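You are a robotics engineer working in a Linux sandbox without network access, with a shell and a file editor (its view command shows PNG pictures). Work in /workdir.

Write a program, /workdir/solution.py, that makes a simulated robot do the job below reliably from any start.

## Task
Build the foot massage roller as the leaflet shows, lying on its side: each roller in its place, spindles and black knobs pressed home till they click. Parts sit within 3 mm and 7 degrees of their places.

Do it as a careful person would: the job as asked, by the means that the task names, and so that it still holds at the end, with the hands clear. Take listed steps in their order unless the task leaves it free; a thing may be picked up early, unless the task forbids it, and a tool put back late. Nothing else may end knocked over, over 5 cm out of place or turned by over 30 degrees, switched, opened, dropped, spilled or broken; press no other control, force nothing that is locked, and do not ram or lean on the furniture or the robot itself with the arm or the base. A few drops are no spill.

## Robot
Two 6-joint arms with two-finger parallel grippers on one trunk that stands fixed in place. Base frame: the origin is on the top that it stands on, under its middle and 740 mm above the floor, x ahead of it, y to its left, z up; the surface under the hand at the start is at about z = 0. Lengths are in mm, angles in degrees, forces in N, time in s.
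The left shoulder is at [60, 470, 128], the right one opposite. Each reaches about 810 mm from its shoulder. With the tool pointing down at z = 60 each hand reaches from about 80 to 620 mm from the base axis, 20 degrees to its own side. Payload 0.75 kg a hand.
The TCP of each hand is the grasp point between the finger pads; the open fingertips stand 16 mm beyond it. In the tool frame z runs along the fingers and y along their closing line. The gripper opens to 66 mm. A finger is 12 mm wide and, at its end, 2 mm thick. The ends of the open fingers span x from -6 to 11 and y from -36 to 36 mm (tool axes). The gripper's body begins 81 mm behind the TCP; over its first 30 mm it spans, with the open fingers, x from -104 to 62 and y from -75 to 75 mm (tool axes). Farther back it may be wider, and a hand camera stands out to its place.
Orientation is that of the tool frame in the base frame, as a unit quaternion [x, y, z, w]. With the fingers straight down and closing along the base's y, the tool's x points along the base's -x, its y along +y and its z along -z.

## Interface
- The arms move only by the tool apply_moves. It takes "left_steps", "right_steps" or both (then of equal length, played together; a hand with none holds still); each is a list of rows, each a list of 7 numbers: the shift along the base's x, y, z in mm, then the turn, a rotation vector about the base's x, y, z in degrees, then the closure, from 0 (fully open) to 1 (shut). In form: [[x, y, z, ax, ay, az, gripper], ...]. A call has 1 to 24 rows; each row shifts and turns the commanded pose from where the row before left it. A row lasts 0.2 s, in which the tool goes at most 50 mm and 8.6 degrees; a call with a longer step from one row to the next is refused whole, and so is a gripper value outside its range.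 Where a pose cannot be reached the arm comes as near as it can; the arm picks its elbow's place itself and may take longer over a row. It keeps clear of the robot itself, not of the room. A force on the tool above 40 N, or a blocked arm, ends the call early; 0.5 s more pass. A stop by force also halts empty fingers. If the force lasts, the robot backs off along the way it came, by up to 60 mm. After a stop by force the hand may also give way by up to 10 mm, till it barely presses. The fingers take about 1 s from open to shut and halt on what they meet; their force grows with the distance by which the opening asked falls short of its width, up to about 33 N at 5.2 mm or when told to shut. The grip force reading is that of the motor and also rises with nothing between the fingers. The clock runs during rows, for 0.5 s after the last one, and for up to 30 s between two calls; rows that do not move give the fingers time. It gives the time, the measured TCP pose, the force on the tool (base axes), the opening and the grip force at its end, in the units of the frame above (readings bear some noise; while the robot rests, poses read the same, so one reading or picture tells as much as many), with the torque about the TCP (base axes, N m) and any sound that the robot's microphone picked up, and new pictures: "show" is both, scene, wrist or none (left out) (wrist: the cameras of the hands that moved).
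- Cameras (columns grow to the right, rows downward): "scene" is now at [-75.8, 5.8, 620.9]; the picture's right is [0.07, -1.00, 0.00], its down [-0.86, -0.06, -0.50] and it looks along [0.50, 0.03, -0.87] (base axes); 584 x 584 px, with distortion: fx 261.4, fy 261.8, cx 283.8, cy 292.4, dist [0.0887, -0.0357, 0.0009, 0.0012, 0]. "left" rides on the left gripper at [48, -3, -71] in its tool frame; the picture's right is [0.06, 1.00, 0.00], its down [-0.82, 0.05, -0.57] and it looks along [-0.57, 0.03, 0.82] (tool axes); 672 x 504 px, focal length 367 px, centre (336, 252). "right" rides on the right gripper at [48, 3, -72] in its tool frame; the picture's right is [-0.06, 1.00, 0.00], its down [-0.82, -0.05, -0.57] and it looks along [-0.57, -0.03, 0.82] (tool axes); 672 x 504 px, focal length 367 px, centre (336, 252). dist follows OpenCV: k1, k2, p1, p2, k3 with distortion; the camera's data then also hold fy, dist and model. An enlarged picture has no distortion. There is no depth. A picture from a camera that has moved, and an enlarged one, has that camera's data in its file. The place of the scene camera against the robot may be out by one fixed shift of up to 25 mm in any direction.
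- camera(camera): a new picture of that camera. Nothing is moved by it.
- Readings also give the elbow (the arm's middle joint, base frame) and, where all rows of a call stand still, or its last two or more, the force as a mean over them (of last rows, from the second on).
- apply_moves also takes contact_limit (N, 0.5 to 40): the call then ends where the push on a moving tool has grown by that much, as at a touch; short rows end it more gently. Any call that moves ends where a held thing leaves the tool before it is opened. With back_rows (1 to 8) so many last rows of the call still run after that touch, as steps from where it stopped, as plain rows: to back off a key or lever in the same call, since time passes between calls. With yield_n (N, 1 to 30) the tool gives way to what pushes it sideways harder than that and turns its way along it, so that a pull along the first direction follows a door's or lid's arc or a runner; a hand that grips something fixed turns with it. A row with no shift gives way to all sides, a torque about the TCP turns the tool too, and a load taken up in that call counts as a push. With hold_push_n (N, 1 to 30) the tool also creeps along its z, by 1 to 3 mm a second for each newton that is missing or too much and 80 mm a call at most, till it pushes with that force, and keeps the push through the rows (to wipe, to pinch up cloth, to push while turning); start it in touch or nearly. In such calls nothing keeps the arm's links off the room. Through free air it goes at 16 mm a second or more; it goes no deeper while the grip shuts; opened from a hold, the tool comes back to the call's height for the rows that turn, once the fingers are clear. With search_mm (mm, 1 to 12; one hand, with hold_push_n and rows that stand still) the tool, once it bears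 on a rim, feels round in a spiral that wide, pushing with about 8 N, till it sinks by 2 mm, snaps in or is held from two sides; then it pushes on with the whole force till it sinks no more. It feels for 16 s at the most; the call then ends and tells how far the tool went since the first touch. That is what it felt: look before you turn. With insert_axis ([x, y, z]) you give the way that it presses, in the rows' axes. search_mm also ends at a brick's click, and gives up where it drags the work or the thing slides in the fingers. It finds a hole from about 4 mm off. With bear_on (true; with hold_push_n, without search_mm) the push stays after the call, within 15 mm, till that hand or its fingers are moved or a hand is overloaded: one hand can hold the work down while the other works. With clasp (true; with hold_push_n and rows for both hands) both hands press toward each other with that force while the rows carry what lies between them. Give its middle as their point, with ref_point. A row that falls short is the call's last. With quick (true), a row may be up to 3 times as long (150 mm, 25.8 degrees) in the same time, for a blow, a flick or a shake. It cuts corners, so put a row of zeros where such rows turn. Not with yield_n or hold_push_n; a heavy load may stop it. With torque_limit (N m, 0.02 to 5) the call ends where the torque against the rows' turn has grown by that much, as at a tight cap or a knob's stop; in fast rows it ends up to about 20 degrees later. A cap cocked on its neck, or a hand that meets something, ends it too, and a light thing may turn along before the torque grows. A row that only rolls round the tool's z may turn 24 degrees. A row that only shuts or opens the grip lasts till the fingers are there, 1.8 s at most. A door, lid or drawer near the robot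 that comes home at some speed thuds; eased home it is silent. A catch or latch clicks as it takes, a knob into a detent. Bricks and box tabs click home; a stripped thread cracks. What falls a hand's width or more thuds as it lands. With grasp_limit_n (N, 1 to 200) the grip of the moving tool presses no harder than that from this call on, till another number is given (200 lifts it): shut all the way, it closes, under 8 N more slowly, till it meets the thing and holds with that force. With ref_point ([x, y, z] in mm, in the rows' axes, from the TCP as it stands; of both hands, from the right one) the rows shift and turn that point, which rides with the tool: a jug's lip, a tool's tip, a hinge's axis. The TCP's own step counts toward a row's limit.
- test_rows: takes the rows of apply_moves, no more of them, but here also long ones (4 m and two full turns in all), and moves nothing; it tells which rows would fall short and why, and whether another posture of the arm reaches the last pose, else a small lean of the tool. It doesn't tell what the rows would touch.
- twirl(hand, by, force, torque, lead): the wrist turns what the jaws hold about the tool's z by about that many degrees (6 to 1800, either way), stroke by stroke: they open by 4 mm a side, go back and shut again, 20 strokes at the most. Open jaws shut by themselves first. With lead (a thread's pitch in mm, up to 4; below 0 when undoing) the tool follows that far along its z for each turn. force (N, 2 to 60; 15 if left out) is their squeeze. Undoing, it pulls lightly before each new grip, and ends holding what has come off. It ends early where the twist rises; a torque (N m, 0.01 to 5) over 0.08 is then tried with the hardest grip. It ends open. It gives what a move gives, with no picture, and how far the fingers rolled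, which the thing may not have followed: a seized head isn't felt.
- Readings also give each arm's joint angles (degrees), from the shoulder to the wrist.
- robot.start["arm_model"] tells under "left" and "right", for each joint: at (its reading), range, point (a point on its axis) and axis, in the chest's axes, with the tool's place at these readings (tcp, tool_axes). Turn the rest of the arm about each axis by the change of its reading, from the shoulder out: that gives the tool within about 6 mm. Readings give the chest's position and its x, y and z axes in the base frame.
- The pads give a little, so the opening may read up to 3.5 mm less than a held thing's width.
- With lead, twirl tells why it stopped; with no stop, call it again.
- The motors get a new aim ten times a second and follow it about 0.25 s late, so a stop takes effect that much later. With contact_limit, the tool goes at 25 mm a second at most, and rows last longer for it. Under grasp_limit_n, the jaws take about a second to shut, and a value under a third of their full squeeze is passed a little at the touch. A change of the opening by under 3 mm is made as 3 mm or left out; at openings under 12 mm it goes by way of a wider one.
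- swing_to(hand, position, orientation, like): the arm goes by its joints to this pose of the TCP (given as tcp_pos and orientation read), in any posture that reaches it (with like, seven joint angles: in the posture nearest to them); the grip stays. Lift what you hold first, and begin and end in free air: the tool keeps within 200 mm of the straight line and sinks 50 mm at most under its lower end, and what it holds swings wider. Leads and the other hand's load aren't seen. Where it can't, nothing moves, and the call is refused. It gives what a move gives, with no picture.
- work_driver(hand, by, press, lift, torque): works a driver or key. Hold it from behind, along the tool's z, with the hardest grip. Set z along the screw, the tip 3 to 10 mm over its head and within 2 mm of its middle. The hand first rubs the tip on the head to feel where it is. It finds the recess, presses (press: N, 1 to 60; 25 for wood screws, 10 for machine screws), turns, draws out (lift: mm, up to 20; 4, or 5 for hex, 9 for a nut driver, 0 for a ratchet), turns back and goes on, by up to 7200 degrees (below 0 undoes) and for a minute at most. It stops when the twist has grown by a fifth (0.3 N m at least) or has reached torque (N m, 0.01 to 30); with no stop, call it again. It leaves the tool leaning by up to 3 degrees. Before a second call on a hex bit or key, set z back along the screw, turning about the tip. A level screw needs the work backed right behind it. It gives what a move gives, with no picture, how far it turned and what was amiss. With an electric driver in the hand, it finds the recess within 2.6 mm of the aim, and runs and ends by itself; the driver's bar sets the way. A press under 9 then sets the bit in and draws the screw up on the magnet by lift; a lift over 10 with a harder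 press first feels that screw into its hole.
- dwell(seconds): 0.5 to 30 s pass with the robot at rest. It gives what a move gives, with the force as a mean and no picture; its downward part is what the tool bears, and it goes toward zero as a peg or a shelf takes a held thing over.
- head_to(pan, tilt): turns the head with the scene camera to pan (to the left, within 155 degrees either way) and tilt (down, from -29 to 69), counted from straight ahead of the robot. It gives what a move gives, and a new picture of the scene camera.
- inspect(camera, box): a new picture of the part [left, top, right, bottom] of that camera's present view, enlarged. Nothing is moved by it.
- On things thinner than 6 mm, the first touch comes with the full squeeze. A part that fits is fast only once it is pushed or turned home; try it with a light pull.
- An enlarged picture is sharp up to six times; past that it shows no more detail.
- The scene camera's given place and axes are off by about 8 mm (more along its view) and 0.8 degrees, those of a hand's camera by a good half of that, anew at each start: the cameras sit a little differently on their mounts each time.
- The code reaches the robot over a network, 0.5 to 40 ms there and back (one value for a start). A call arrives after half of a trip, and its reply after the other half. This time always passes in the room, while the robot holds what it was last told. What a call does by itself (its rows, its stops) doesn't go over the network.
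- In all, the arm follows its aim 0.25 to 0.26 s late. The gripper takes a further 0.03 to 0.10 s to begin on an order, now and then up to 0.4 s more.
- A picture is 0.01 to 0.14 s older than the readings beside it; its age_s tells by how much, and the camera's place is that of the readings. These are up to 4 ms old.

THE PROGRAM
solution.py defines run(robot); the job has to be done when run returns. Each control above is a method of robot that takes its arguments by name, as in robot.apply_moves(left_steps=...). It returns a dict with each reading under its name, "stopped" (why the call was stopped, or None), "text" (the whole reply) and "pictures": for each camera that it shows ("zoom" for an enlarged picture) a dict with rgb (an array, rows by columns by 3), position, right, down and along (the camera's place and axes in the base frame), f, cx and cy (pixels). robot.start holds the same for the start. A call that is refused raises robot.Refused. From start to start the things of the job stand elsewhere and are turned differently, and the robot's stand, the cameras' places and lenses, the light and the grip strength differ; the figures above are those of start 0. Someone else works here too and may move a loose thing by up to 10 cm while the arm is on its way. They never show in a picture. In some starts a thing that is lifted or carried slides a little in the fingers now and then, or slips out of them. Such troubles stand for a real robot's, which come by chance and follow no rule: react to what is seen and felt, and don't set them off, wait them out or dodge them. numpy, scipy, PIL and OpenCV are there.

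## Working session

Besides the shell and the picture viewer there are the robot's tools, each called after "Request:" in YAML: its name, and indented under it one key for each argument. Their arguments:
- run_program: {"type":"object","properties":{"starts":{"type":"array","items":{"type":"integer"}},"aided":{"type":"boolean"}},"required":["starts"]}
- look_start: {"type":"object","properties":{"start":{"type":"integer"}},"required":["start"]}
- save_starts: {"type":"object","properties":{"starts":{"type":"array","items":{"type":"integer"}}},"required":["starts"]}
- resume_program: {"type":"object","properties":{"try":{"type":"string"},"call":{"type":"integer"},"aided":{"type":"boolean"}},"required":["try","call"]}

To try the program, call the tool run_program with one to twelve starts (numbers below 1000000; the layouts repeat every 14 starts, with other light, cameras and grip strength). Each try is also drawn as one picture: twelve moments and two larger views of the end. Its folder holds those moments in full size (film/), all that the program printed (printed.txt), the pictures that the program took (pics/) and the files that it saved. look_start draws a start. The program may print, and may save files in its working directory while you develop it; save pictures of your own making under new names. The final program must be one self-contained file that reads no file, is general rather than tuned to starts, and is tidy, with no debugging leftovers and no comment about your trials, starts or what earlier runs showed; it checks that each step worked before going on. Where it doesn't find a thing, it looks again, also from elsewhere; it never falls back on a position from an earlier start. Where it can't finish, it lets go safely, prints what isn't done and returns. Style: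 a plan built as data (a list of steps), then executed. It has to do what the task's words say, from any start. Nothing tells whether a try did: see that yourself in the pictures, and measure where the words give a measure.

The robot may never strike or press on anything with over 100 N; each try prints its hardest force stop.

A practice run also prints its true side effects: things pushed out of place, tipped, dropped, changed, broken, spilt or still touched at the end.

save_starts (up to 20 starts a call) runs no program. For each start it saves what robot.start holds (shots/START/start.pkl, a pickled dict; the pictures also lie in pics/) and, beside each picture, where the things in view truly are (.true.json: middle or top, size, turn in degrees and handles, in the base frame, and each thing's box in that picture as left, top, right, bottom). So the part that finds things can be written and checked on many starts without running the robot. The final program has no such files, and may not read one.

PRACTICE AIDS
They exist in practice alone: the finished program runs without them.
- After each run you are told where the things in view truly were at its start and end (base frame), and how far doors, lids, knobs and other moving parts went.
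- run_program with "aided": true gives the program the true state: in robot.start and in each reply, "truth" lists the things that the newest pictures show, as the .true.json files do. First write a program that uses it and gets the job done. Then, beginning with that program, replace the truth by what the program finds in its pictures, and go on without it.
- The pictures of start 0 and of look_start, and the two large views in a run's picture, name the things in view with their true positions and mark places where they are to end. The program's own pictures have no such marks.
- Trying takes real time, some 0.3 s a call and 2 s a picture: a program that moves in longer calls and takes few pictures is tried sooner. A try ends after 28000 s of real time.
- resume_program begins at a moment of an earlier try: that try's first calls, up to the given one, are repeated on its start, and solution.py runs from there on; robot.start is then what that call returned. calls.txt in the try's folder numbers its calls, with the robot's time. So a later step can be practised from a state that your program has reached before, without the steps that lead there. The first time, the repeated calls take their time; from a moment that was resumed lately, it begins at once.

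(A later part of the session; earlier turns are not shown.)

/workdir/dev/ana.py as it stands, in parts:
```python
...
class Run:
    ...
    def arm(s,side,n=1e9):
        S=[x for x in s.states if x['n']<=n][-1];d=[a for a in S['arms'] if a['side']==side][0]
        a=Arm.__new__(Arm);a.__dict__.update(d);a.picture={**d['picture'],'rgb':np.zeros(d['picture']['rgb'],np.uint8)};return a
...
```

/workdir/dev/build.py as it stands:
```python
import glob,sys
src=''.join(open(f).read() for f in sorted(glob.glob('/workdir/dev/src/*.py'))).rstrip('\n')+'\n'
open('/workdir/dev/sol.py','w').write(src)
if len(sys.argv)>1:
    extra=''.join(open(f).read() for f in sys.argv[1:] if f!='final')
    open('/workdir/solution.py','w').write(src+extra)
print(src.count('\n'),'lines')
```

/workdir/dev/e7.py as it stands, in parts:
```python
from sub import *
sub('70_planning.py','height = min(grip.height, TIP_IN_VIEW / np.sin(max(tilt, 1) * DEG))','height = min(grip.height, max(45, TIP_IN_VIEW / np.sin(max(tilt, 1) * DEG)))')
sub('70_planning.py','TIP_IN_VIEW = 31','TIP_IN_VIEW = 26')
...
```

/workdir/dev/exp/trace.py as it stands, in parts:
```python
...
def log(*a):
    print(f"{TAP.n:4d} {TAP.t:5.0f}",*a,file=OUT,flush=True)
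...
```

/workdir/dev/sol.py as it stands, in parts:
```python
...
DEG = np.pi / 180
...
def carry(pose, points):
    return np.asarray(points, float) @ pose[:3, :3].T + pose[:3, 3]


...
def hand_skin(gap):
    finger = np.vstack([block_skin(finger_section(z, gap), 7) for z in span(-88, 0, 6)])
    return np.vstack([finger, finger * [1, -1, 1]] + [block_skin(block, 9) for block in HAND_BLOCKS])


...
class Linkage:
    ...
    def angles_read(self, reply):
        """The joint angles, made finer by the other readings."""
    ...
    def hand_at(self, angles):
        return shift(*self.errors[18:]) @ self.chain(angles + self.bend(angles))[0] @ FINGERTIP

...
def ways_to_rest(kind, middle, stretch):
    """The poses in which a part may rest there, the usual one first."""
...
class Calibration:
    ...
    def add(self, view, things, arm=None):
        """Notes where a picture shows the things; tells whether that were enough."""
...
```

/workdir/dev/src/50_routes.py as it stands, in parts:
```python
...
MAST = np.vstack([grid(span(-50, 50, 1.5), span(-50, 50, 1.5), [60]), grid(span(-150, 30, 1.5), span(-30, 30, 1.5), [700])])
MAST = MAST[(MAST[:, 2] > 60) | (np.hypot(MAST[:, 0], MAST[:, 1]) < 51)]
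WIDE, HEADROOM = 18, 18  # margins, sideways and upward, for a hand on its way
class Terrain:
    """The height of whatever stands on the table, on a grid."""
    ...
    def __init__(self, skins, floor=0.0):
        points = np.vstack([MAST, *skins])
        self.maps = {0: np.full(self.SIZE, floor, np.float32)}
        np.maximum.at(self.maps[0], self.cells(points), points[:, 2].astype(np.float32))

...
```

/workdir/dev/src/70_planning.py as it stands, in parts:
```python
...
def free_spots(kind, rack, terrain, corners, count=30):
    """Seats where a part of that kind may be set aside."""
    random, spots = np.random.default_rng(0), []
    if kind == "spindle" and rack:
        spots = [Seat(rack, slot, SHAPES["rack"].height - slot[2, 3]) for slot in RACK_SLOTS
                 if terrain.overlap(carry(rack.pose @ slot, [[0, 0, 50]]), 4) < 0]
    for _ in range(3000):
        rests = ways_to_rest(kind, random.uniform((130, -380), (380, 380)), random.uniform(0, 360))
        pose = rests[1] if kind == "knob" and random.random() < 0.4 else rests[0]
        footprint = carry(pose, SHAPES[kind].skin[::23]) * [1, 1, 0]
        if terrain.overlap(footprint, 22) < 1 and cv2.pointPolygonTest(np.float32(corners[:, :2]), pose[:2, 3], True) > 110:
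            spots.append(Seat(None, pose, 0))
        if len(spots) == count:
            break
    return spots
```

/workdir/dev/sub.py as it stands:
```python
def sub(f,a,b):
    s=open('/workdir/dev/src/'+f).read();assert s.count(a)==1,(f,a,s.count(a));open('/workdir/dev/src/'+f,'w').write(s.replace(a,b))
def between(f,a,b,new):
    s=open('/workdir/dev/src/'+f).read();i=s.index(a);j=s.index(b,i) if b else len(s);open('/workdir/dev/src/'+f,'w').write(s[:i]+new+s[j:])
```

```bash
cd /workdir/dev; python3 - <<'E'
from ana import *
R=Run('036_start37')
for n,c in R.calls.items():
    for l in c[3]['text'].split('\n'):
        if 'reach' in l:
            r=c[3];print(n,l[:260],r['left_tcp_pos'],r['left_orientation'],r['left_joint angles'])
E
grep -v "settled\|dip \|wiggle" ../runs/036_start37/trace.txt | awk '$1>835 && $1<1000' | cut -c1-200 | head -60
```

```text
863 left hand out of reach, approached as far as the arm can: row 2 (row 2: the arm would meet the robot's body; short by 7.0 mm and 0.0 degrees) [52.7, 324.7, 43.7] [0.933, -0.253, -0.242, -0.085] [69.7, -9.8, 0.0, 146.1, 17.7, 69.7, -150.8]
864 left hand out of reach, approached as far as the arm can: row 1 (row 1: the arm would meet the robot's body; short by 10.0 mm and 1.0 degrees) [52.6, 324.8, 43.6] [0.933, -0.253, -0.242, -0.085] [69.7, -9.8, 0.0, 146.1, 17.7, 69.7, -150.8]
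865 left hand out of reach, approached as far as the arm can: row 1 (row 1: the arm would meet the robot's body; short by 9.0 mm and 1.0 degrees) [52.5, 324.9, 43.5] [0.933, -0.253, -0.242, -0.085] [69.7, -9.8, 0.0, 146.2, 17.7, 69.7, -150.8]
866 left hand out of reach, approached as far as the arm can: row 1 (row 1: the arm would meet the robot's body; short by 9.0 mm and 1.0 degrees) [52.5, 325.1, 43.4] [0.932, -0.254, -0.243, -0.086] [69.7, -9.8, 0.0, 146.2, 17.7, 69.7, -150.8]
867 left hand out of reach, approached as far as the arm can: row 1 (row 1: the arm would meet the robot's body; short by 9.0 mm and 1.0 degrees) [52.4, 325.2, 43.4] [0.932, -0.254, -0.243, -0.086] [69.8, -9.8, 0.0, 146.2, 17.7, 69.7, -150.8]
868 left hand out of reach, approached as far as the arm can: row 1 (row 1: the arm would meet the robot's body; short by 9.0 mm and 1.0 degrees) [52.5, 325.2, 43.1] [0.932, -0.254, -0.243, -0.086] [69.8, -9.8, 0.0, 146.2, 17.7, 69.7, -150.8]
869 left hand out of reach, approached as far as the arm can: row 1 (row 1: the arm would meet the robot's body; short by 10.0 mm and 1.0 degrees) [52.5, 325.3, 43.1] [0.932, -0.254, -0.243, -0.086] [69.8, -9.8, 0.0, 146.2, 17.7, 69.7, -150.8]
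870 left hand out of reach, approached as far as the arm can: row 1 (row 1: the arm would meet the robot's body; short by 9.0 mm and 1.0 degrees) [52.4, 325.4, 43.0] [0.932, -0.254, -0.243, -0.086] [69.8, -9.8, 0.0, 146.2, 17.8, 69.7, -150.8]
871 left hand out of reach, approached as far as the arm can: row 1 (row 1: the arm would meet the robot's body; short by 9.0 mm and 1.0 degrees) [52.3, 325.5, 43.0] [0.932, -0.254, -0.243, -0.086] [69.8, -9.8, 0.0, 146.3, 17.8, 69.7, -150.8]
872 left hand out of reach, approached as far as the arm can: row 1 (row 1: the arm would meet the robot's body; short by 9.0 mm and 1.0 degrees) [52.3, 325.6, 43.0] [0.932, -0.254, -0.244, -0.087] [69.8, -9.8, 0.0, 146.3, 17.8, 69.7, -150.8]
873 left hand out of reach, approached as far as the arm can: row 1 (row 1: the arm would meet the robot's body; short by 9.0 mm and 1.0 degrees) [52.2, 325.6, 42.9] [0.932, -0.254, -0.244, -0.087] [69.8, -9.8, 0.0, 146.3, 17.8, 69.7, -150.8]
874 left hand out of reach, approached as far as the arm can: row 1 (row 1: the arm would meet the robot's body; short by 8.0 mm and 1.0 degrees) [52.2, 325.7, 42.9] [0.932, -0.254, -0.244, -0.087] [69.8, -9.8, 0.0, 146.3, 17.8, 69.7, -150.8]
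875 left hand out of reach, approached as far as the arm can: row 1 (row 1: the arm would meet the robot's body; short by 9.0 mm and 1.0 degrees) [52.1, 325.7, 42.9] [0.932, -0.254, -0.244, -0.087] [69.8, -9.8, 0.0, 146.3, 17.8, 69.7, -150.8]
876 left hand out of reach, approached as far as the arm can: row 1 (row 1: the arm would meet the robot's body; short by 8.0 mm and 1.0 degrees) [52.1, 326.2, 43.1] [0.932, -0.254, -0.244, -0.087] [69.8, -9.8, 0.0, 146.3, 17.8, 69.7, -150.8]
877 left hand out of reach, approached as far as the arm can: row 1 (row 1: the arm would meet the robot's body; short by 9.0 mm and 1.0 degrees) [52.1, 326.3, 43.1] [0.932, -0.254, -0.244, -0.087] [69.8, -9.7, 0.0, 146.3, 17.8, 69.7, -150.8]
878 left hand out of reach, approached as far as the arm can: row 1 (row 1: the arm would meet the robot's body; short by 12.0 mm and 1.0 degrees) [52.0, 326.3, 43.1] [0.932, -0.254, -0.244, -0.087] [69.8, -9.7, 0.0, 146.3, 17.8, 69.7, -150.8]
879 left hand out of reach, approached as far as the arm can: row 1 (row 1: the arm would meet the robot's body; short by 11.0 mm and 1.0 degrees) [52.0, 326.3, 43.1] [0.932, -0.254, -0.244, -0.087] [69.8, -9.7, 0.0, 146.3, 17.8, 69.7, -150.8]
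880 left hand out of reach, approached as far as the arm can: row 1 (row 1: the arm would meet the robot's body; short by 11.0 mm and 1.0 degrees) [51.9, 326.4, 43.1] [0.932, -0.254, -0.244, -0.088] [69.8, -9.7, 0.0, 146.3, 17.8, 69.7, -150.8]
881 left hand out of reach, approached as far as the arm can: row 1 (row 1: the arm would meet the robot's body; short by 11.0 mm and 1.0 degrees) [51.9, 326.4, 43.0] [0.932, -0.254, -0.244, -0.088] [69.8, -9.7, 0.0, 146.3, 17.8, 69.7, -150.8]
882 left hand out of reach, approached as far as the arm can: row 1 (row 1: the arm would meet the robot's body; short by 11.0 mm and 1.0 degrees) [51.9, 326.5, 43.0] [0.932, -0.254, -0.244, -0.088] [69.9, -9.7, 0.0, 146.3, 17.8, 69.7, -150.8]
883 left hand out of reach, approached as far as the arm can: row 1 (row 1: the arm would meet the robot's body; short by 11.0 mm and 1.0 degrees) [51.8, 326.5, 43.0] [0.932, -0.254, -0.244, -0.088] [69.9, -9.7, 0.0, 146.4, 17.8, 69.7, -150.8]
884 left hand out of reach, approached as far as the arm can: row 1 (row 1: the arm would meet the robot's body; short by 11.0 mm and 1.0 degrees) [51.8, 326.5, 43.0] [0.932, -0.254, -0.244, -0.088] [69.9, -9.7, 0.0, 146.4, 17.8, 69.7, -150.8]
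885 left hand out of reach, approached as far as the arm can: row 1 (row 1: the arm would meet the robot's body; short by 10.0 mm and 1.0 degrees) [51.8, 326.6, 43.0] [0.932, -0.254, -0.244, -0.088] [69.9, -9.7, 0.0, 146.4, 17.8, 69.7, -150.8]
886 left hand out of reach, approached as far as the arm can: row 1 (row 1: the arm would meet the robot's body; short by 10.0 mm and 1.0 degrees) [51.8, 326.6, 43.0] [0.932, -0.254, -0.244, -0.088] [69.9, -9.7, 0.0, 146.4, 17.8, 69.7, -150.8]
887 left hand out of reach, approached as far as the arm can: row 1 (row 1: the arm would meet the robot's body; short by 10.0 mm and 1.0 degrees) [51.7, 326.6, 42.9] [0.932, -0.254, -0.244, -0.088] [69.9, -9.7, 0.0, 146.4, 17.8, 69.7, -150.8]
888 left hand out of reach, approached as far as the arm can: row 1 (row 1: the arm would meet the robot's body; short by 11.0 mm and 1.0 degrees) [51.7, 326.6, 42.9] [0.932, -0.254, -0.244, -0.088] [69.9, -9.7, 0.0, 146.4, 17.8, 69.7, -150.8]
889 left hand out of reach, approached as far as the arm can: row 1 (row 1: the arm would meet the robot's body; short by 11.0 mm and 1.0 degrees) [51.7, 326.7, 42.9] [0.932, -0.254, -0.244, -0.088] [69.9, -9.7, 0.0, 146.4, 17.8, 69.7, -150.8]
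890 left hand out of reach, approached as far as the arm can: row 1 (row 1: the arm would meet the robot's body; short by 10.0 mm and 1.0 degrees) [51.7, 326.7, 42.9] [0.932, -0.254, -0.244, -0.088] [69.9, -9.7, 0.0, 146.4, 17.8, 69.7, -150.8]
891 left hand out of reach, approached as far as the arm can: row 1 (row 1: the arm would meet the robot's body; short by 11.0 mm and 1.0 degrees) [51.6, 326.7, 42.9] [0.932, -0.254, -0.244, -0.088] [69.9, -9.7, 0.0, 146.4, 17.8, 69.7, -150.8]
900 left hand out of reach, approached as far as the arm can: row 6 (row 6: the arm would meet the robot's body; short by 10.0 mm and 5.0 degrees) [80.5, 339.1, 104.5] [0.977, 0.141, -0.16, -0.022] [57.2, -34.7, 0.0, 147.2, 15.9, 78.2, -111.2]
901 left hand out of reach, approached as far as the arm can: row 2 (row 2: the arm would meet the robot's body; short by 7.0 mm and 4.0 degrees) [80.3, 339.2, 104.3] [0.977, 0.141, -0.16, -0.022] [57.2, -34.7, 0.0, 147.2, 15.9, 78.2, -111.2]
903 left hand out of reach, approached as far as the arm can: row 1 (row 1: the arm would meet the robot's body; short by 7.0 mm and 4.0 degrees) [80.1, 339.3, 104.1] [0.977, 0.14, -0.161, -0.023] [57.3, -34.7, 0.0, 147.3, 15.9, 78.2, -111.2]
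904 left hand out of reach, approached as far as the arm can: row 1 (row 1: the arm would meet the robot's body; short by 35.0 mm and 6.0 degrees) [80.0, 339.4, 104.0] [0.977, 0.14, -0.161, -0.023] [57.3, -34.7, 0.0, 147.3, 15.9, 78.2, -111.2]
905 left hand out of reach, approached as far as the arm can: row 1 (row 1: the arm would meet the robot's body; short by 34.0 mm and 5.0 degrees) [80.0, 339.4, 104.2] [0.977, 0.14, -0.161, -0.023] [57.3, -34.7, 0.0, 147.3, 15.9, 78.2, -111.2]
906 left hand out of reach, approached as far as the arm can: row 1 (row 1: the arm would meet the robot's body; short by 34.0 mm and 5.0 degrees) [79.9, 339.5, 104.2] [0.977, 0.14, -0.161, -0.023] [57.3, -34.7, 0.0, 147.3, 15.9, 78.2, -111.2]
907 left hand out of reach, approached as far as the arm can: row 1 (row 1: the arm would meet the robot's body; short by 33.0 mm and 5.0 degrees) [79.8, 339.5, 104.1] [0.977, 0.14, -0.161, -0.023] [57.3, -34.7, 0.0, 147.3, 15.9, 78.2, -111.2]
908 left hand out of reach, approached as far as the arm can: row 1 (row 1: the arm would meet the robot's body; short by 33.0 mm and 5.0 degrees) [79.8, 339.6, 104.0] [0.977, 0.14, -0.161, -0.023] [57.3, -34.7, 0.0, 147.4, 15.9, 78.2, -111.2]
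909 left hand out of reach, approached as far as the arm can: row 1 (row 1: the arm would meet the robot's body; short by 34.0 mm and 5.0 degrees) [79.7, 339.6, 103.9] [0.977, 0.14, -0.161, -0.024] [57.3, -34.7, 0.0, 147.4, 15.9, 78.2, -111.2]
910 left hand out of reach, approached as far as the arm can: row 1 (row 1: the arm would meet the robot's body; short by 33.0 mm and 5.0 degrees) [79.6, 339.7, 103.9] [0.977, 0.14, -0.161, -0.024] [57.3, -34.7, 0.0, 147.4, 15.9, 78.2, -111.2]
911 left hand out of reach, approached as far as the arm can: row 1 (row 1: the arm would meet the robot's body; short by 34.0 mm and 5.0 degrees) [79.6, 339.7, 103.8] [0.977, 0.14, -0.161, -0.024] [57.3, -34.7, 0.0, 147.4, 15.9, 78.2, -111.2]
912 left hand out of reach, approached as far as the arm can: row 1 (row 1: the arm would meet the robot's body; short by 34.0 mm and 5.0 degrees) [79.5, 339.8, 103.8] [0.977, 0.14, -0.161, -0.024] [57.3, -34.7, 0.0, 147.4, 15.9, 78.2, -111.2]
913 left hand out of reach, approached as far as the arm can: row 1 (row 1: the arm would meet the robot's body; short by 34.0 mm and 5.0 degrees) [79.5, 339.8, 103.7] [0.977, 0.139, -0.161, -0.024] [57.3, -34.7, 0.0, 147.4, 15.9, 78.2, -111.2]
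914 left hand out of reach, approached as far as the arm can: row 1 (row 1: the arm would meet the robot's body; short by 33.0 mm and 5.0 degrees) [79.5, 339.9, 103.5] [0.977, 0.139, -0.161, -0.024] [57.3, -34.7, 0.0, 147.4, 15.9, 78.2, -111.2]
915 left hand out of reach, approached as far as the arm can: row 1 (row 1: the arm would meet the robot's body; short by 31.0 mm and 5.0 degrees) [79.5, 340.0, 103.4] [0.977, 0.139, -0.161, -0.024] [57.4, -34.7, 0.0, 147.4, 15.9, 78.2, -111.2]
916 left hand out of reach, approached as far as the arm can: row 1 (row 1: the arm would meet the robot's body; short by 34.0 mm and 5.0 degrees) [79.4, 340.0, 103.4] [0.977, 0.139, -0.161, -0.024] [57.4, -34.7, 0.0, 147.4, 15.9, 78.2, -111.2]
917 left hand out of reach, approached as far as the arm can: row 1 (row 1: the arm would meet the robot's body; short by 32.0 mm and 5.0 degrees) [79.4, 340.0, 103.4] [0.977, 0.139, -0.161, -0.024] [57.4, -34.7, 0.0, 147.5, 15.9, 78.2, -111.2]
919 left hand out of reach, approached as far as the arm can: row 3 (row 3: the arm would meet the robot's body; short by 10.0 mm and 1.0 degrees) [80.0, 348.4, 105.8] [0.973, 0.155, -0.163, -0.043] [56.2, -35.0, 0.0, 147.3, 15.0, 80.6, -109.8]
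920 left hand out of reach, approached as far as the arm can: row 1 (row 1: the arm would meet the robot's body; short by 28.0 mm and 3.0 degrees) [79.4, 349.2, 104.9] [0.973, 0.156, -0.163, -0.044] [56.2, -35.0, 0.0, 147.5, 15.0, 80.6, -109.8]
921 left hand out of reach, approached as far as the arm can: row 1 (row 1: the arm would meet the robot's body; short by 26.0 mm and 3.0 degrees) [79.3, 349.3, 104.8] [0.973, 0.156, -0.163, -0.044] [56.2, -35.0, 0.0, 147.5, 15.0, 80.6, -109.8]
922 left hand out of reach, approached as far as the arm can: row 1 (row 1: the arm would meet the robot's body; short by 26.0 mm and 3.0 degrees) [79.2, 349.4, 104.7] [0.973, 0.156, -0.163, -0.045] [56.2, -35.0, 0.0, 147.5, 15.0, 80.6, -109.8]
923 left hand out of reach, approached as far as the arm can: row 1 (row 1: the arm would meet the robot's body; short by 25.0 mm and 3.0 degrees) [79.2, 349.5, 104.7] [0.973, 0.156, -0.163, -0.045] [56.2, -35.0, 0.0, 147.6, 15.0, 80.6, -109.8]
924 left hand out of reach, approached as far as the arm can: row 1 (row 1: the arm would meet the robot's body; short by 26.0 mm and 3.0 degrees) [79.1, 349.5, 104.6] [0.973, 0.156, -0.163, -0.045] [56.3, -35.0, 0.0, 147.6, 15.0, 80.6, -109.8]
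925 left hand out of reach, approached as far as the arm can: row 1 (row 1: the arm would meet the robot's body; short by 25.0 mm and 3.0 degrees) [79.0, 349.6, 104.5] [0.973, 0.156, -0.164, -0.045] [56.3, -35.0, 0.0, 147.6, 15.0, 80.6, -109.8]
926 left hand out of reach, approached as far as the arm can: row 1 (row 1: the arm would meet the robot's body; short by 25.0 mm and 3.0 degrees) [79.0, 349.6, 104.5] [0.973, 0.156, -0.164, -0.045] [56.3, -35.0, 0.0, 147.6, 15.0, 80.6, -109.8]
927 left hand out of reach, approached as far as the arm can: row 1 (row 1: the arm would meet the robot's body; short by 25.0 mm and 3.0 degrees) [78.9, 349.7, 104.4] [0.973, 0.156, -0.164, -0.045] [56.3, -35.0, 0.0, 147.6, 15.0, 80.6, -109.8]
928 left hand out of reach, approached as far as the arm can: row 1 (row 1: the arm would meet the robot's body; short by 25.0 mm and 3.0 degrees) [78.9, 349.7, 104.4] [0.973, 0.156, -0.164, -0.045] [56.3, -35.0, 0.0, 147.6, 15.0, 80.6, -109.8]
929 left hand out of reach, approached as far as the arm can: row 1 (row 1: the arm would meet the robot's body; short by 25.0 mm and 3.0 degrees) [78.6, 349.8, 104.1] [0.973, 0.156, -0.164, -0.045] [56.3, -35.0, 0.0, 147.6, 15.0, 80.6, -109.8]
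930 left hand out of reach, approached as far as the arm can: row 1 (row 1: the arm would meet the robot's body; short by 25.0 mm and 3.0 degrees) [78.6, 349.8, 104.1] [0.973, 0.156, -0.164, -0.045] [56.3, -35.0, 0.0, 147.7, 15.0, 80.6, -109.8]
931 left hand out of reach, approached as far as the arm can: row 1 (row 1: the arm would meet the robot's body; short by 25.0 mm and 3.0 degrees) [78.5, 349.9, 104.1] [0.973, 0.156, -0.164, -0.046] [56.3, -35.0, 0.0, 147.7, 15.0, 80.6, -109.8]
932 left hand out of reach, approached as far as the arm can: row 1 (row 1: the arm would meet the robot's body; short by 25.0 mm and 3.0 degrees) [78.5, 349.9, 104.0] [0.973, 0.156, -0.164, -0.046] [56.3, -35.0, 0.0, 147.7, 15.0, 80.6, -109.8]
933 left hand out of reach, approached as far as the arm can: row 1 (row 1: the arm would meet the robot's body; short by 24.0 mm and 3.0 degrees) [78.4, 349.9, 104.0] [0.973, 0.156, -0.164, -0.046] [56.3, -35.0, 0.0, 147.7, 15.0, 80.6, -109.8]
934 left hand out of reach, approached as far as the arm can: row 1 (row 1: the arm would meet the robot's body; short by 28.0 mm and 3.0 degrees) [78.4, 350.0, 104.0] [0.973, 0.156, -0.164, -0.046] [56.3, -35.0, 0.0, 147.7, 15.0, 80.6, -109.8]
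935 left hand out of reach, approached as far as the arm can: row 1 (row 1: the arm would meet the robot's body; short by 28.0 mm and 3.0 degrees) [78.4, 350.0, 103.9] [0.973, 0.156, -0.164, -0.046] [56.3, -35.0, 0.0, 147.7, 15.0, 80.6, -109.8]
936 left hand out of reach, approached as far as the arm can: row 1 (row 1: the arm would meet the robot's body; short by 27.0 mm and 3.0 degrees) [78.3, 350.0, 103.9] [0.973, 0.156, -0.164, -0.046] [56.3, -35.0, 0.0, 147.7, 15.0, 80.6, -109.8]
937 left hand out of reach, approached as far as the arm can: row 1 (row 1: the arm would meet the robot's body; short by 28.0 mm and 3.0 degrees) [78.3, 350.1, 103.9] [0.973, 0.156, -0.164, -0.046] [56.3, -35.0, 0.0, 147.7, 15.0, 80.6, -109.8]
938 left hand out of reach, approached as far as the arm can: row 1 (row 1: the arm would meet the robot's body; short by 27.0 mm and 3.0 degrees) [78.3, 350.1, 103.9] [0.973, 0.156, -0.164, -0.046] [56.3, -35.0, 0.0, 147.7, 15.0, 80.6, -109.8]
939 left hand out of reach, approached as far as the arm can: row 1 (row 1: the arm would meet the robot's body; short by 25.0 mm and 3.0 degrees) [78.2, 350.1, 103.8] [0.973, 0.156, -0.164, -0.046] [56.3, -35.0, 0.0, 147.7, 15.0, 80.6, -109.8]
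940 left hand out of reach, approached as far as the arm can: row 1 (row 1: the arm would meet the robot's body; short by 27.0 mm and 3.0 degrees) [78.2, 350.1, 103.8] [0.973, 0.156, -0.164, -0.046] [56.3, -35.0, 0.0, 147.7, 15.0, 80.6, -109.8]
941 left hand out of reach, approached as far as the arm can: row 1 (row 1: the arm would meet the robot's body; short by 28.0 mm and 3.0 degrees) [78.2, 350.1, 103.8] [0.973, 0.156, -0.164, -0.046] [56.3, -35.0, 0.0, 147.8, 15.0, 80.6, -109.8]
942 left hand out of reach, approached as far as the arm can: row 1 (row 1: the arm would meet the robot's body; short by 28.0 mm and 3.0 degrees) [78.2, 350.2, 103.8] [0.973, 0.156, -0.164, -0.046] [56.3, -35.0, 0.0, 147.8, 15.0, 80.6, -109.8]
943 left hand out of reach, approached as far as the arm can: row 1 (row 1: the arm would meet the robot's body; short by 27.0 mm and 3.0 degrees) [78.1, 350.2, 103.8] [0.973, 0.156, -0.164, -0.046] [56.3, -35.0, 0.0, 147.8, 15.1, 80.6, -109.8]
944 left hand out of reach, approached as far as the arm can: row 1 (row 1: the arm would meet the robot's body; short by 26.0 mm and 3.0 degrees) [78.1, 350.2, 103.8] [0.973, 0.156, -0.164, -0.046] [56.3, -35.1, 0.0, 147.8, 15.1, 80.6, -109.8]
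945 left hand out of reach, approached as far as the arm can: row 1 (row 1: the arm would meet the robot's body; short by 27.0 mm and 3.0 degrees) [78.1, 350.2, 103.7] [0.973, 0.156, -0.164, -0.046] [56.3, -35.1, 0.0, 147.8, 15.1, 80.6, -109.8]
946 left hand out of reach, approached as far as the arm can: row 1 (row 1: the arm would meet the robot's body; short by 27.0 mm and 3.0 degrees) [78.1, 350.2, 103.7] [0.973, 0.156, -0.164, -0.046] [56.3, -35.1, 0.0, 147.8, 15.1, 80.6, -109.8]
947 left hand out of reach, approached as far as the arm can: row 1 (row 1: the arm would meet the robot's body; short by 26.0 mm and 3.0 degrees) [78.2, 350.2, 103.7] [0.973, 0.156, -0.164, -0.046] [56.4, -35.1, 0.0, 147.8, 15.1, 80.6, -109.8]
961 left hand out of reach, approached as far as the arm can: row 1 (row 1: the arm would meet the robot's body; short by 8.0 mm and 0.0 degrees) [58.2, 323.7, 53.9] [0.947, -0.199, -0.244, -0.07] [66.2, -12.8, 0.0, 146.1, 18.6, 71.4, -147.5]
962 left hand out of reach, approached as far as the arm can: row 1 (row 1: the arm would meet the robot's body; short by 16.0 mm and 2.0 degrees) [58.0, 324.1, 53.5] [0.946, -0.2, -0.244, -0.071] [66.2, -12.8, 0.0, 146.2, 18.6, 71.4, -147.5]
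963 left hand out of reach, approached as far as the arm can: row 1 (row 1: the arm would meet the robot's body; short by 16.0 mm and 2.0 degrees) [58.0, 324.2, 53.5] [0.946, -0.2, -0.244, -0.071] [66.3, -12.8, 0.0, 146.2, 18.6, 71.4, -147.5]
964 left hand out of reach, approached as far as the arm can: row 1 (row 1: the arm would meet the robot's body; short by 17.0 mm and 2.0 degrees) [57.9, 324.6, 53.4] [0.946, -0.2, -0.244, -0.071] [66.3, -12.8, 0.0, 146.2, 18.6, 71.3, -147.5]
965 left hand out of reach, approached as far as the arm can: row 1 (row 1: the arm would meet the robot's body; short by 16.0 mm and 2.0 degrees) [57.8, 324.7, 53.3] [0.946, -0.2, -0.244, -0.071] [66.3, -12.8, 0.0, 146.3, 18.6, 71.3, -147.5]
966 left hand out of reach, approached as far as the arm can: row 1 (row 1: the arm would meet the robot's body; short by 16.0 mm and 2.0 degrees) [57.7, 324.8, 53.3] [0.946, -0.2, -0.244, -0.071] [66.3, -12.8, 0.0, 146.3, 18.7, 71.3, -147.5]
967 left hand out of reach, approached as far as the arm can: row 1 (row 1: the arm would meet the robot's body; short by 16.0 mm and 2.0 degrees) [57.7, 324.9, 53.2] [0.946, -0.2, -0.244, -0.071] [66.3, -12.8, 0.0, 146.3, 18.7, 71.3, -147.5]
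968 left hand out of reach, approached as far as the arm can: row 1 (row 1: the arm would meet the robot's body; short by 17.0 mm and 2.0 degrees) [57.6, 325.0, 53.2] [0.946, -0.2, -0.244, -0.071] [66.3, -12.8, 0.0, 146.3, 18.7, 71.3, -147.5]
969 left hand out of reach, approached as far as the arm can: row 1 (row 1: the arm would meet the robot's body; short by 15.0 mm and 2.0 degrees) [57.5, 325.1, 53.1] [0.946, -0.2, -0.244, -0.071] [66.3, -12.8, 0.0, 146.3, 18.7, 71.3, -147.5]
970 left hand out of reach, approached as far as the arm can: row 1 (row 1: the arm would meet the robot's body; short by 16.0 mm and 2.0 degrees) [57.5, 325.1, 53.2] [0.946, -0.2, -0.244, -0.072] [66.3, -12.8, 0.0, 146.4, 18.7, 71.3, -147.5]
971 left hand out of reach, approached as far as the arm can: row 1 (row 1: the arm would meet the robot's body; short by 16.0 mm and 2.0 degrees) [57.4, 325.1, 53.1] [0.946, -0.2, -0.244, -0.072] [66.3, -12.8, 0.0, 146.4, 18.7, 71.3, -147.5]
972 left hand out of reach, approached as far as the arm can: row 1 (row 1: the arm would meet the robot's body; short by 15.0 mm and 2.0 degrees) [57.4, 325.2, 53.1] [0.946, -0.2, -0.244, -0.072] [66.3, -12.8, 0.0, 146.4, 18.7, 71.3, -147.5]
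973 left hand out of reach, approached as far as the arm can: row 1 (row 1: the arm would meet the robot's body; short by 15.0 mm and 2.0 degrees) [57.3, 325.3, 53.1] [0.946, -0.2, -0.244, -0.072] [66.3, -12.8, 0.0, 146.4, 18.7, 71.3, -147.5]
974 left hand out of reach, approached as far as the arm can: row 1 (row 1: the arm would meet the robot's body; short by 16.0 mm and 2.0 degrees) [57.3, 325.3, 53.0] [0.946, -0.2, -0.244, -0.072] [66.3, -12.8, 0.0, 146.4, 18.7, 71.3, -147.5]
975 left hand out of reach, approached as far as the arm can: row 1 (row 1: the arm would meet the robot's body; short by 16.0 mm and 2.0 degrees) [57.2, 325.4, 53.0] [0.946, -0.2, -0.244, -0.072] [66.3, -12.8, 0.0, 146.4, 18.7, 71.3, -147.5]
976 left hand out of reach, approached as far as the arm can: row 1 (row 1: the arm would meet the robot's body; short by 19.0 mm and 1.0 degrees) [57.2, 325.5, 53.0] [0.946, -0.2, -0.244, -0.072] [66.3, -12.8, 0.0, 146.4, 18.7, 71.3, -147.5]
977 left hand out of reach, approached as far as the arm can: row 1 (row 1: the arm would meet the robot's body; short by 18.0 mm and 2.0 degrees) [57.1, 325.5, 52.9] [0.946, -0.2, -0.244, -0.072] [66.4, -12.8, 0.0, 146.4, 18.7, 71.3, -147.5]
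978 left hand out of reach, approached as far as the arm can: row 1 (row 1: the arm would meet the robot's body; short by 18.0 mm and 2.0 degrees) [57.1, 325.5, 52.9] [0.946, -0.2, -0.245, -0.072] [66.4, -12.8, 0.0, 146.4, 18.7, 71.3, -147.5]
979 left hand out of reach, approached as far as the arm can: row 1 (row 1: the arm would meet the robot's body; short by 18.0 mm and 2.0 degrees) [57.0, 325.6, 52.9] [0.946, -0.2, -0.245, -0.072] [66.4, -12.8, 0.0, 146.4, 18.7, 71.3, -147.5]
980 left hand out of reach, approached as far as the arm can: row 1 (row 1: the arm would meet the robot's body; short by 17.0 mm and 2.0 degrees) [57.0, 325.6, 52.9] [0.946, -0.2, -0.245, -0.072] [66.4, -12.8, 0.0, 146.5, 18.7, 71.3, -147.5]
981 left hand out of reach, approached as far as the arm can: row 1 (row 1: the arm would meet the robot's body; short by 17.0 mm and 2.0 degrees) [56.8, 325.5, 52.8] [0.946, -0.2, -0.245, -0.072] [66.4, -12.8, 0.0, 146.5, 18.7, 71.3, -147.5]
982 left hand out of reach, approached as far as the arm can: row 1 (row 1: the arm would meet the robot's body; short by 17.0 mm and 2.0 degrees) [56.7, 325.5, 52.8] [0.946, -0.2, -0.245, -0.072] [66.4, -12.7, 0.0, 146.5, 18.7, 71.3, -147.5]
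983 left hand out of reach, approached as far as the arm can: row 1 (row 1: the arm would meet the robot's body; short by 18.0 mm and 2.0 degrees) [56.7, 325.5, 52.8] [0.946, -0.2, -0.245, -0.072] [66.4, -12.7, 0.0, 146.5, 18.7, 71.3, -147.5]
984 left hand out of reach, approached as far as the arm can: row 1 (row 1: the arm would meet the robot's body; short by 18.0 mm and 2.0 degrees) [56.7, 325.6, 52.8] [0.946, -0.2, -0.245, -0.072] [66.4, -12.7, 0.0, 146.5, 18.7, 71.3, -147.5]
985 left hand out of reach, approached as far as the arm can: row 1 (row 1: the arm would meet the robot's body; short by 18.0 mm and 2.0 degrees) [56.6, 325.6, 52.7] [0.946, -0.2, -0.245, -0.073] [66.4, -12.7, 0.0, 146.5, 18.7, 71.3, -147.5]
986 left hand out of reach, approached as far as the arm can: row 1 (row 1: the arm would meet the robot's body; short by 18.0 mm and 2.0 degrees) [56.6, 325.6, 52.7] [0.946, -0.2, -0.245, -0.073] [66.4, -12.7, 0.0, 146.5, 18.7, 71.3, -147.5]
987 left hand out of reach, approached as far as the arm can: row 1 (row 1: the arm would meet the robot's body; short by 18.0 mm and 2.0 degrees) [56.6, 325.6, 52.7] [0.946, -0.2, -0.245, -0.073] [66.4, -12.7, 0.0, 146.5, 18.7, 71.3, -147.5]
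988 left hand out of reach, approached as far as the arm can: row 1 (row 1: the arm would meet the robot's body; short by 17.0 mm and 2.0 degrees) [56.6, 325.7, 52.7] [0.946, -0.2, -0.245, -0.073] [66.4, -12.7, 0.0, 146.5, 18.7, 71.3, -147.5]
989 left hand out of reach, approached as far as the arm can: row 1 (row 1: the arm would meet the robot's body; short by 18.0 mm and 2.0 degrees) [56.5, 325.7, 52.7] [0.946, -0.2, -0.245, -0.073] [66.4, -12.7, 0.0, 146.5, 18.7, 71.3, -147.5]
 841  1342    enter True miss[ 0.1  0.7  3.6  0.3 -1.2  0.7] F2.8
 842  1342     measure_load ball roller e0.93 c0.63 s0.83 d[-0. -0. -0.][-0.1  0.1  0. ]
 846  1350    lowered miss[ 0.3 -0.5 -1.1 -0.1  0.2 -0.4] F4.1 J[ 68.9  22.7  87.2  -3.1  68.2 -25.4]
 855  1363     review ball roller e0.73 c0.84 s1.00 d[-0.5 -0.2 -0.6][ 0.  0. -0.]
 855  1363   survey 10 missing {} lying [] cheek [226.4  18.5  -0.1] pieces 12
 855  1363 STEP the ball roller of layer 3 on spindle 1 (cpu 120)
 855  1363   move ball roller [ 35.9 324.3  18. ] left tilt30 J[-71.6  -8.1 148.3 -19.6  65.  151.3] -> dark cheek [219.4  93.1  87.9]
 860  1376     spot ball roller e0.88 c0.51 s1.00 d[-0.2  1.5 -1.3][-0.1 -0.1 -0. ]
 862  1380     spot ball roller e0.89 c0.54 s1.00 d[0.2 0.3 0.5][-0.1 -0.1 -0. ]
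 891  1407   SETBACK the fingers do not get round the ball roller
 897  1418     review ball roller e0.74 c0.85 s1.00 d[-0.3 -0.2 -0.6][ 0.  0. -0.]
 897  1418   survey 10 missing {} lying [] cheek [226.3  18.5  -0.1] pieces 12
 897  1418 STEP the ball roller of layer 3 on spindle 1 (cpu 122)
 897  1418   move ball roller [ 35.9 324.3  18. ] left tilt20 J[-72.7 -24.  158.  -22.2  53.3 117.5] -> dark cheek [219.4  93.2  87.9]
 902  1430     spot ball roller e0.88 c0.44 s1.00 d[-0.3  0.2 -1.4][-0. -0.  0.]
 918  1444     spot ball roller e0.90 c0.44 s1.00 d[-0.2  0.  -0.3][-0.  -0.1 -0. ]
 947  1472   SETBACK the fingers do not get round the ball roller
 953  1481     review ball roller e0.74 c0.85 s1.00 d[-0.4 -0.1 -0.6][ 0.  0. -0.]
 953  1481   survey 10 missing {} lying [] cheek [226.3  18.4  -0.1] pieces 12
 953  1481 STEP the ball roller of layer 3 on spindle 1 (cpu 124)
 953  1481   move ball roller [ 35.9 324.3  18. ] left tilt30 J[-69.3  -9.5 149.8 -21.5  63.9 148.7] -> dark cheek [219.3  93.1  87.9]
 957  1493     spot ball roller e0.88 c0.52 s1.00 d[-0.4  1.1 -1.1][-0.1 -0.1  0. ]
 960  1497     spot ball roller e0.89 c0.53 s1.00 d[0.2 0.4 0.3][-0.1 -0.1 -0. ]
 989  1525   SETBACK the fingers do not get round the ball roller
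 995  1535     review ball roller e0.74 c0.85 s1.00 d[-0.4 -0.1 -0.6][ 0.  0. -0.]
 995  1535   survey 10 missing {} lying [] cheek [226.4  18.5  -0.1] pieces 12
 995  1535 STEP the ball roller of layer 3 on spindle 1 (cpu 125)
 995  1535   move ball roller [ 35.9 324.3  18. ] left tilt40 J[-68.3   0.9 143.8 -20.6  71.8 159.5] -> dark cheek [219.4  93.1  87.9]
 999  1548     spot ball roller e0.85 c0.47 s1.00 d[-0.7  2.  -0.9][-0. -0. -0.]
```

```bash
cd /workdir/dev; python3 build.py; python3 - <<'E'
from ana import *
out=[]
for d in sorted(glob.glob('/workdir/runs/03*/log.pkl')):
    R=Run(d[:-8])
    if not R.states: continue
    for side in('left','right'):
        try: A=R.arm(side)
        except Exception: continue
        A.errors=np.zeros(21)
        for n,c in R.calls.items():
            r=c[3]
            if side+'_steps' not in c[2] or r[side+'_joint angles'][3]<138: continue
            q=A.angles_read(r);H=A.hand_at(q);S=carry(H,hand_skin(r[side+'_finger_gap']))
            dist=np.linalg.norm(S-A.shoulder,axis=1).min();dc=np.linalg.norm((S-A.shoulder)[:,:2],axis=1).min()
            out.append((d.split('/')[-2],n,round(q[2]/DEG),round(dist),round(dc),'meet' in r['text']))
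seen=set()
for o in out:
    k=(o[0],o[2],o[3]//4,o[5])
    if k not in seen: seen.add(k);print(o)
E
```

```text
2006 lines
('034_start5', 520, 143, 142, 141, False)
('034_start5', 522, 147, 141, 141, False)
('034_start5', 525, 142, 144, 143, False)
('035_start5', 721, 142, 151, 151, False)
('035_start5', 723, 145, 151, 150, False)
('035_start5', 725, 145, 152, 151, False)
('035_start5', 727, 146, 151, 151, False)
('035_start5', 728, 144, 150, 150, False)
('035_start5', 781, 139, 141, 138, False)
('035_start5', 783, 144, 137, 137, False)
('035_start5', 785, 146, 138, 137, False)
('035_start5', 786, 146, 140, 138, False)
('035_start5', 788, 145, 140, 140, False)
('035_start5', 520, 138, 152, 142, False)
('035_start5', 522, 143, 142, 141, False)
('035_start5', 525, 147, 143, 143, False)
('035_start5', 527, 142, 144, 142, False)
('035_start5', 551, 139, 166, 166, False)
('035_start5', 553, 142, 168, 168, False)
('035_start5', 556, 138, 168, 167, False)
('035_start5', 628, 140, 155, 155, False)
('035_start5', 629, 140, 156, 156, False)
('035_start5', 631, 142, 159, 158, False)
('035_start5', 636, 141, 159, 159, False)
('036_start28', 91, 141, 175, 175, False)
('036_start28', 94, 144, 171, 169, False)
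('036_start28', 95, 144, 173, 171, False)
('036_start28', 98, 143, 172, 172, False)
('036_start28', 99, 142, 173, 173, False)
('036_start29', 72, 142, 207, 157, False)
('036_start29', 73, 143, 193, 182, False)
('036_start29', 74, 142, 196, 184, False)
('036_start29', 76, 139, 209, 206, False)
('036_start37', 101, 138, 130, 129, False)
('036_start37', 102, 139, 128, 128, False)
('036_start37', 103, 140, 128, 127, False)
('036_start37', 105, 140, 136, 130, False)
('036_start37', 109, 140, 133, 132, False)
('036_start37', 110, 139, 132, 132, False)
('036_start37', 859, 138, 120, 113, False)
('036_start37', 861, 144, 107, 107, False)
('036_start37', 863, 146, 102, 101, True)
('036_start37', 892, 143, 102, 101, False)
('036_start37', 899, 142, 92, 61, False)
('036_start37', 900, 147, 80, 61, True)
('036_start37', 907, 147, 79, 61, True)
('036_start37', 923, 148, 76, 55, True)
('036_start37', 929, 148, 75, 54, True)
('036_start37', 956, 140, 112, 111, False)
('036_start37', 958, 146, 96, 96, False)
('036_start37', 961, 146, 96, 96, True)
('036_start37', 964, 146, 95, 95, True)
('036_start37', 990, 142, 101, 97, False)
('036_start37', 1000, 140, 121, 116, False)
('036_start37', 1003, 144, 114, 105, False)
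('036_start37', 1006, 143, 112, 110, False)
('036_start37', 1071, 140, 178, 175, False)
('036_start37', 1073, 140, 180, 177, False)
('036_start37', 1075, 139, 177, 177, False)
('036_start37', 1099, 145, 115, 115, False)
('036_start37', 1101, 148, 116, 115, False)
('036_start37', 1105, 147, 115, 114, False)
('036_start37', 653, 145, 121, 120, False)
('036_start37', 655, 148, 120, 120, False)
('036_start37', 658, 147, 120, 120, False)
('036_start37', 752, 138, 132, 120, False)
('036_start37', 756, 148, 109, 107, False)
('036_start37', 759, 146, 107, 107, False)
```

```bash
cd /workdir/dev; cat > e8.py <<'E'
from sub import *
between('src/50_routes.py','MAST = np.vstack','WIDE, HEADROOM','''@functools.lru_cache(None)
def robot_body():
    """The heights of the robot's mast and its foot, and of the room that each shoulder needs."""
    x, y = np.indices(Terrain.SIZE) * Terrain.CELL + Terrain.CORNER[:, None, None]
    shoulder = np.sqrt((99 ** 2 - (x - 60) ** 2 - (abs(y) - 470) ** 2).clip(0))
    places = [(abs(x + 60) < 91) & (abs(y) < 31), np.hypot(x, y) < 52, shoulder > 0]
    return np.select(places, [700, 60, 128 + shoulder], -np.inf).astype(np.float32)


''')
E
cat sub.py; cat t12.py | head -30
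```

```text
def sub(f,a,b):
    s=open('/workdir/dev/src/'+f).read();assert s.count(a)==1,(f,a,s.count(a));open('/workdir/dev/src/'+f,'w').write(s.replace(a,b))
def between(f,a,b,new):
    s=open('/workdir/dev/src/'+f).read();i=s.index(a);j=s.index(b,i) if b else len(s);open('/workdir/dev/src/'+f,'w').write(s[:i]+new+s[j:])
from dbg import *
L=pickle.load(open('layouts.pkl','rb'))
COLS_=[["ball roller","ribbed roller","ball roller"],["ribbed roller","studded roller","ribbed roller"],["spool roller"]*2,["studded roller","ball roller","studded roller"]]
steps=[("spindle",shift(*HOLES[c],5.5),10.5) for c in range(4)]
for layer in range(3):
    for c,col in enumerate(COLS_):
        if layer<len(col):
            z=16+layer*SHAPES[col[0]].height;steps.append((col[layer],shift(*HOLES[c],z),148-z))
steps+=[("pale cheek",shift(z=124),24)]+[("knob",shift(*HOLES[c],138),10) for c in range(4)]
def desc(leg):
    H=leg.thing.pose@leg.hold;t=np.arctan2(-leg.hold[2,0]*0-leg.hold[2,0],-leg.hold[2,2])/DEG
    return f"{leg.arm.side[0]}{t:.0f}"
def load(n):
    st,T,leaf,corners=L[n];T=[Thing(*x) for x in T];tr=truth(n);A=[];B=[]
    for t in T:
        c=[x for x in tr if x.kind==t.kind and np.linalg.norm(x.middle-t.middle)<35]
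        if c and t.kind!='spindle': A.append(t.middle[:2]);B.append(min(c,key=lambda x:np.linalg.norm(x.middle-t.middle)).middle[:2])
    M=np.linalg.lstsq(np.c_[A,np.ones(len(A))],np.array(B),rcond=None)[0];ang=np.arctan2(M[0,1]-M[1,0],M[0,0]+M[1,1])/DEG
    d=lambda p:np.r_[np.r_[p[:2],1]@M-p[:2],0]
    T=[t.at(shift(*d(t.middle))@t.pose@turn('z',ang*t.upright)) for t in T]
    return st,T,leaf+d(leaf[0]),corners
for n in map(int,sys.argv[1:] if __name__=='__main__' else []):
    st,T,leaf,corners=load(n);arms=[Linkage(s,st) for s in('left','right')];t0=time.time();out=[]
    A=T[0];full=Thing(A.kind,A.pose,A.pieces+[(SHAPES[k],p) for k,p,_ in steps[:15]])
    def terr(without,A): return Terrain([leaf,A.skin]+[t.skin for t in T[1:] if t is not without])
    for th in list(T[1:]):
        if th.kind in('rack','spindle'): continue
        C=Choices(arms,th.kind);now=C.taking(terr(th,A),th.pose).min();then=C.taking(terr(th,full),th.pose).min()
        if then>now+2:
            k,p,e=[s for s in steps if s[0]==th.kind][-1];B=Thing(A.kind,A.pose,A.pieces+[(SHAPES[k],p) for k,p,_ in steps[:[i for i,s in enumerate(steps) if s[0]==th.kind][-1]]])
```

```bash
cd /workdir/dev; cat > e8.py <<'E'
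from sub import *
between('50_routes.py','MAST = np.vstack','WIDE, HEADROOM','''@functools.lru_cache(None)
def robot_body():
    """The heights of the robot's mast and its foot, and of the room that each shoulder needs."""
    x, y = np.indices(Terrain.SIZE) * Terrain.CELL + Terrain.CORNER[:, None, None]
    shoulder = np.sqrt((99 ** 2 - (x - 60) ** 2 - (abs(y) - 470) ** 2).clip(0))
    places = [(abs(x + 60) < 91) & (abs(y) < 31), np.hypot(x, y) < 52, shoulder > 0]
    return np.select(places, [700, 60, 128 + shoulder], -np.inf).astype(np.float32)


''')
sub('50_routes.py','''        points = np.vstack([MAST, *skins])
        self.maps = {0: np.full(self.SIZE, floor, np.float32)}
''','''        points = np.vstack(skins)
        self.maps = {0: np.maximum(robot_body(), floor)}
''')
sub('70_planning.py','''    for _ in range(3000):
        rests = ways_to_rest(kind, random.uniform((130, -380), (380, 380)), random.uniform(0, 360))''','''    for width in np.linspace(260, 420, 3000):
        rests = ways_to_rest(kind, random.uniform((130, -width), (380, width)), random.uniform(0, 360))''')
E
python3 e8.py; python3 build.py; (python3 t15.py 0 1 2 3 4 5 6 > o1.txt 2>&1 &) ; python3 t15.py 7 8 9 10 11 12 13 > o2.txt 2>&1; sleep 30; cat o1.txt o2.txt | cut -c1-600
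```

```text
2013 lines
Still running in the background as job /tmp/bash_jobs.1000/5375db9c1704 (pid 28923).
```

```bash
cd /workdir/dev; cat o1.txt o2.txt | cut -c1-500; ps aux | grep t15 | head
```

```text
0 42s (245,7,-96) 20 [pale:r30s10/6 134,3>302,-356] stud:r55/4 pale:r10/0
1 37s (237,-6,-96) 20 [pale:l48s15/11 101,16>271,395] stud:r48/3 pale:l10/1
2 31s (201,14,-83) 20 [pale:r40s20/9 110,42>366,-336] ball:l40/3 pale:r10/0
3 36s (238,11,-101) 20 [pale:r40s20/9 111,-9>365,-390] spoo:r48/4 pale:r10/0
4 72s (120,23,92) 20 [ribb:l10/0 191,-51>294,101] [dark:l30s20/10 120,23>215,-60] [pale:r0/1 288,-45>295,-336] [ribb:r10/0 148,-126>293,-135] pale:r0/0
5 23s (228,-5,-79) 20 [pale:r48s10/13 105,-75>351,-305] ribb:l10/2v45 ribb:l40/3 pale:r10/1
6 20s (271,44,-93) 20 spoo:r48/5 pale:l10/2
7 37s (212,0,-81) 20 [pale:l40s20/11 104,18>357,334] spoo:r40/6v52 spoo:r40/3 pale:l10/0
knob 4: no way is found to move the part
knob 4: no way is found to move the part
knob 4: no way is found to move the part
knob 4: no way is found to move the part
knob 4: no way is found to move the part
knob 4: no way is found to move the part
knob 4: no way is found to move the part
knob 4: no way is found to move the part
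8 52s (272,9,-86) 19 [pale:r40s15/7 124,44>362,-273] spoo:r30/3 pale:r10/0
9 40s (231,16,-85) 20 [pale:r40s20/11 106,-20>366,-336] ribb:l10/2v45 spoo:r20/3 stud:r20/3 ball:l48/4 pale:r10/0
10 348s (216,141,-122) 0 [pale:l30s20/9 92,150>283,89] [pale:l0/1 283,89>283,89] [pale:l0/1 283,89>283,89] [pale:l0/1 283,89>283,89] [pale:l0/1 283,89>283,89] [pale:l0/1 283,89>283,89] [pale:l0/1 283,89>283,89] [pale:l0/1 283,89>283,89] [pale:l0/1 283,89>283,89] [pale:l0/1 283,89>283,89] [pale:l0/1 283,89>283,89] [pale:l0/1 283,89>283,89] [pale:l0/1 283,89>283,89] [pale:l0/1 283,89>283,89] [pale:l0/1 283,89>283,89] [pale:l0/1 283,89>283,89]
11 64s (189,-20,-102) 20 [spoo:r48/3 17,-94>332,-6] [pale:l55s15/12 93,-24>374,346] ribb:l10/2v45 spoo:r48/4 stud:r48/3 pale:l20/1
12 43s (237,-40,-105) 20 [pale:r30s5/5 120,-10>229,-371] spoo:r48/4 spoo:r48/3 pale:r10/1
agent    28954  0.0  0.0   4320  2608 ?        S    01:28   0:00 grep t15
```

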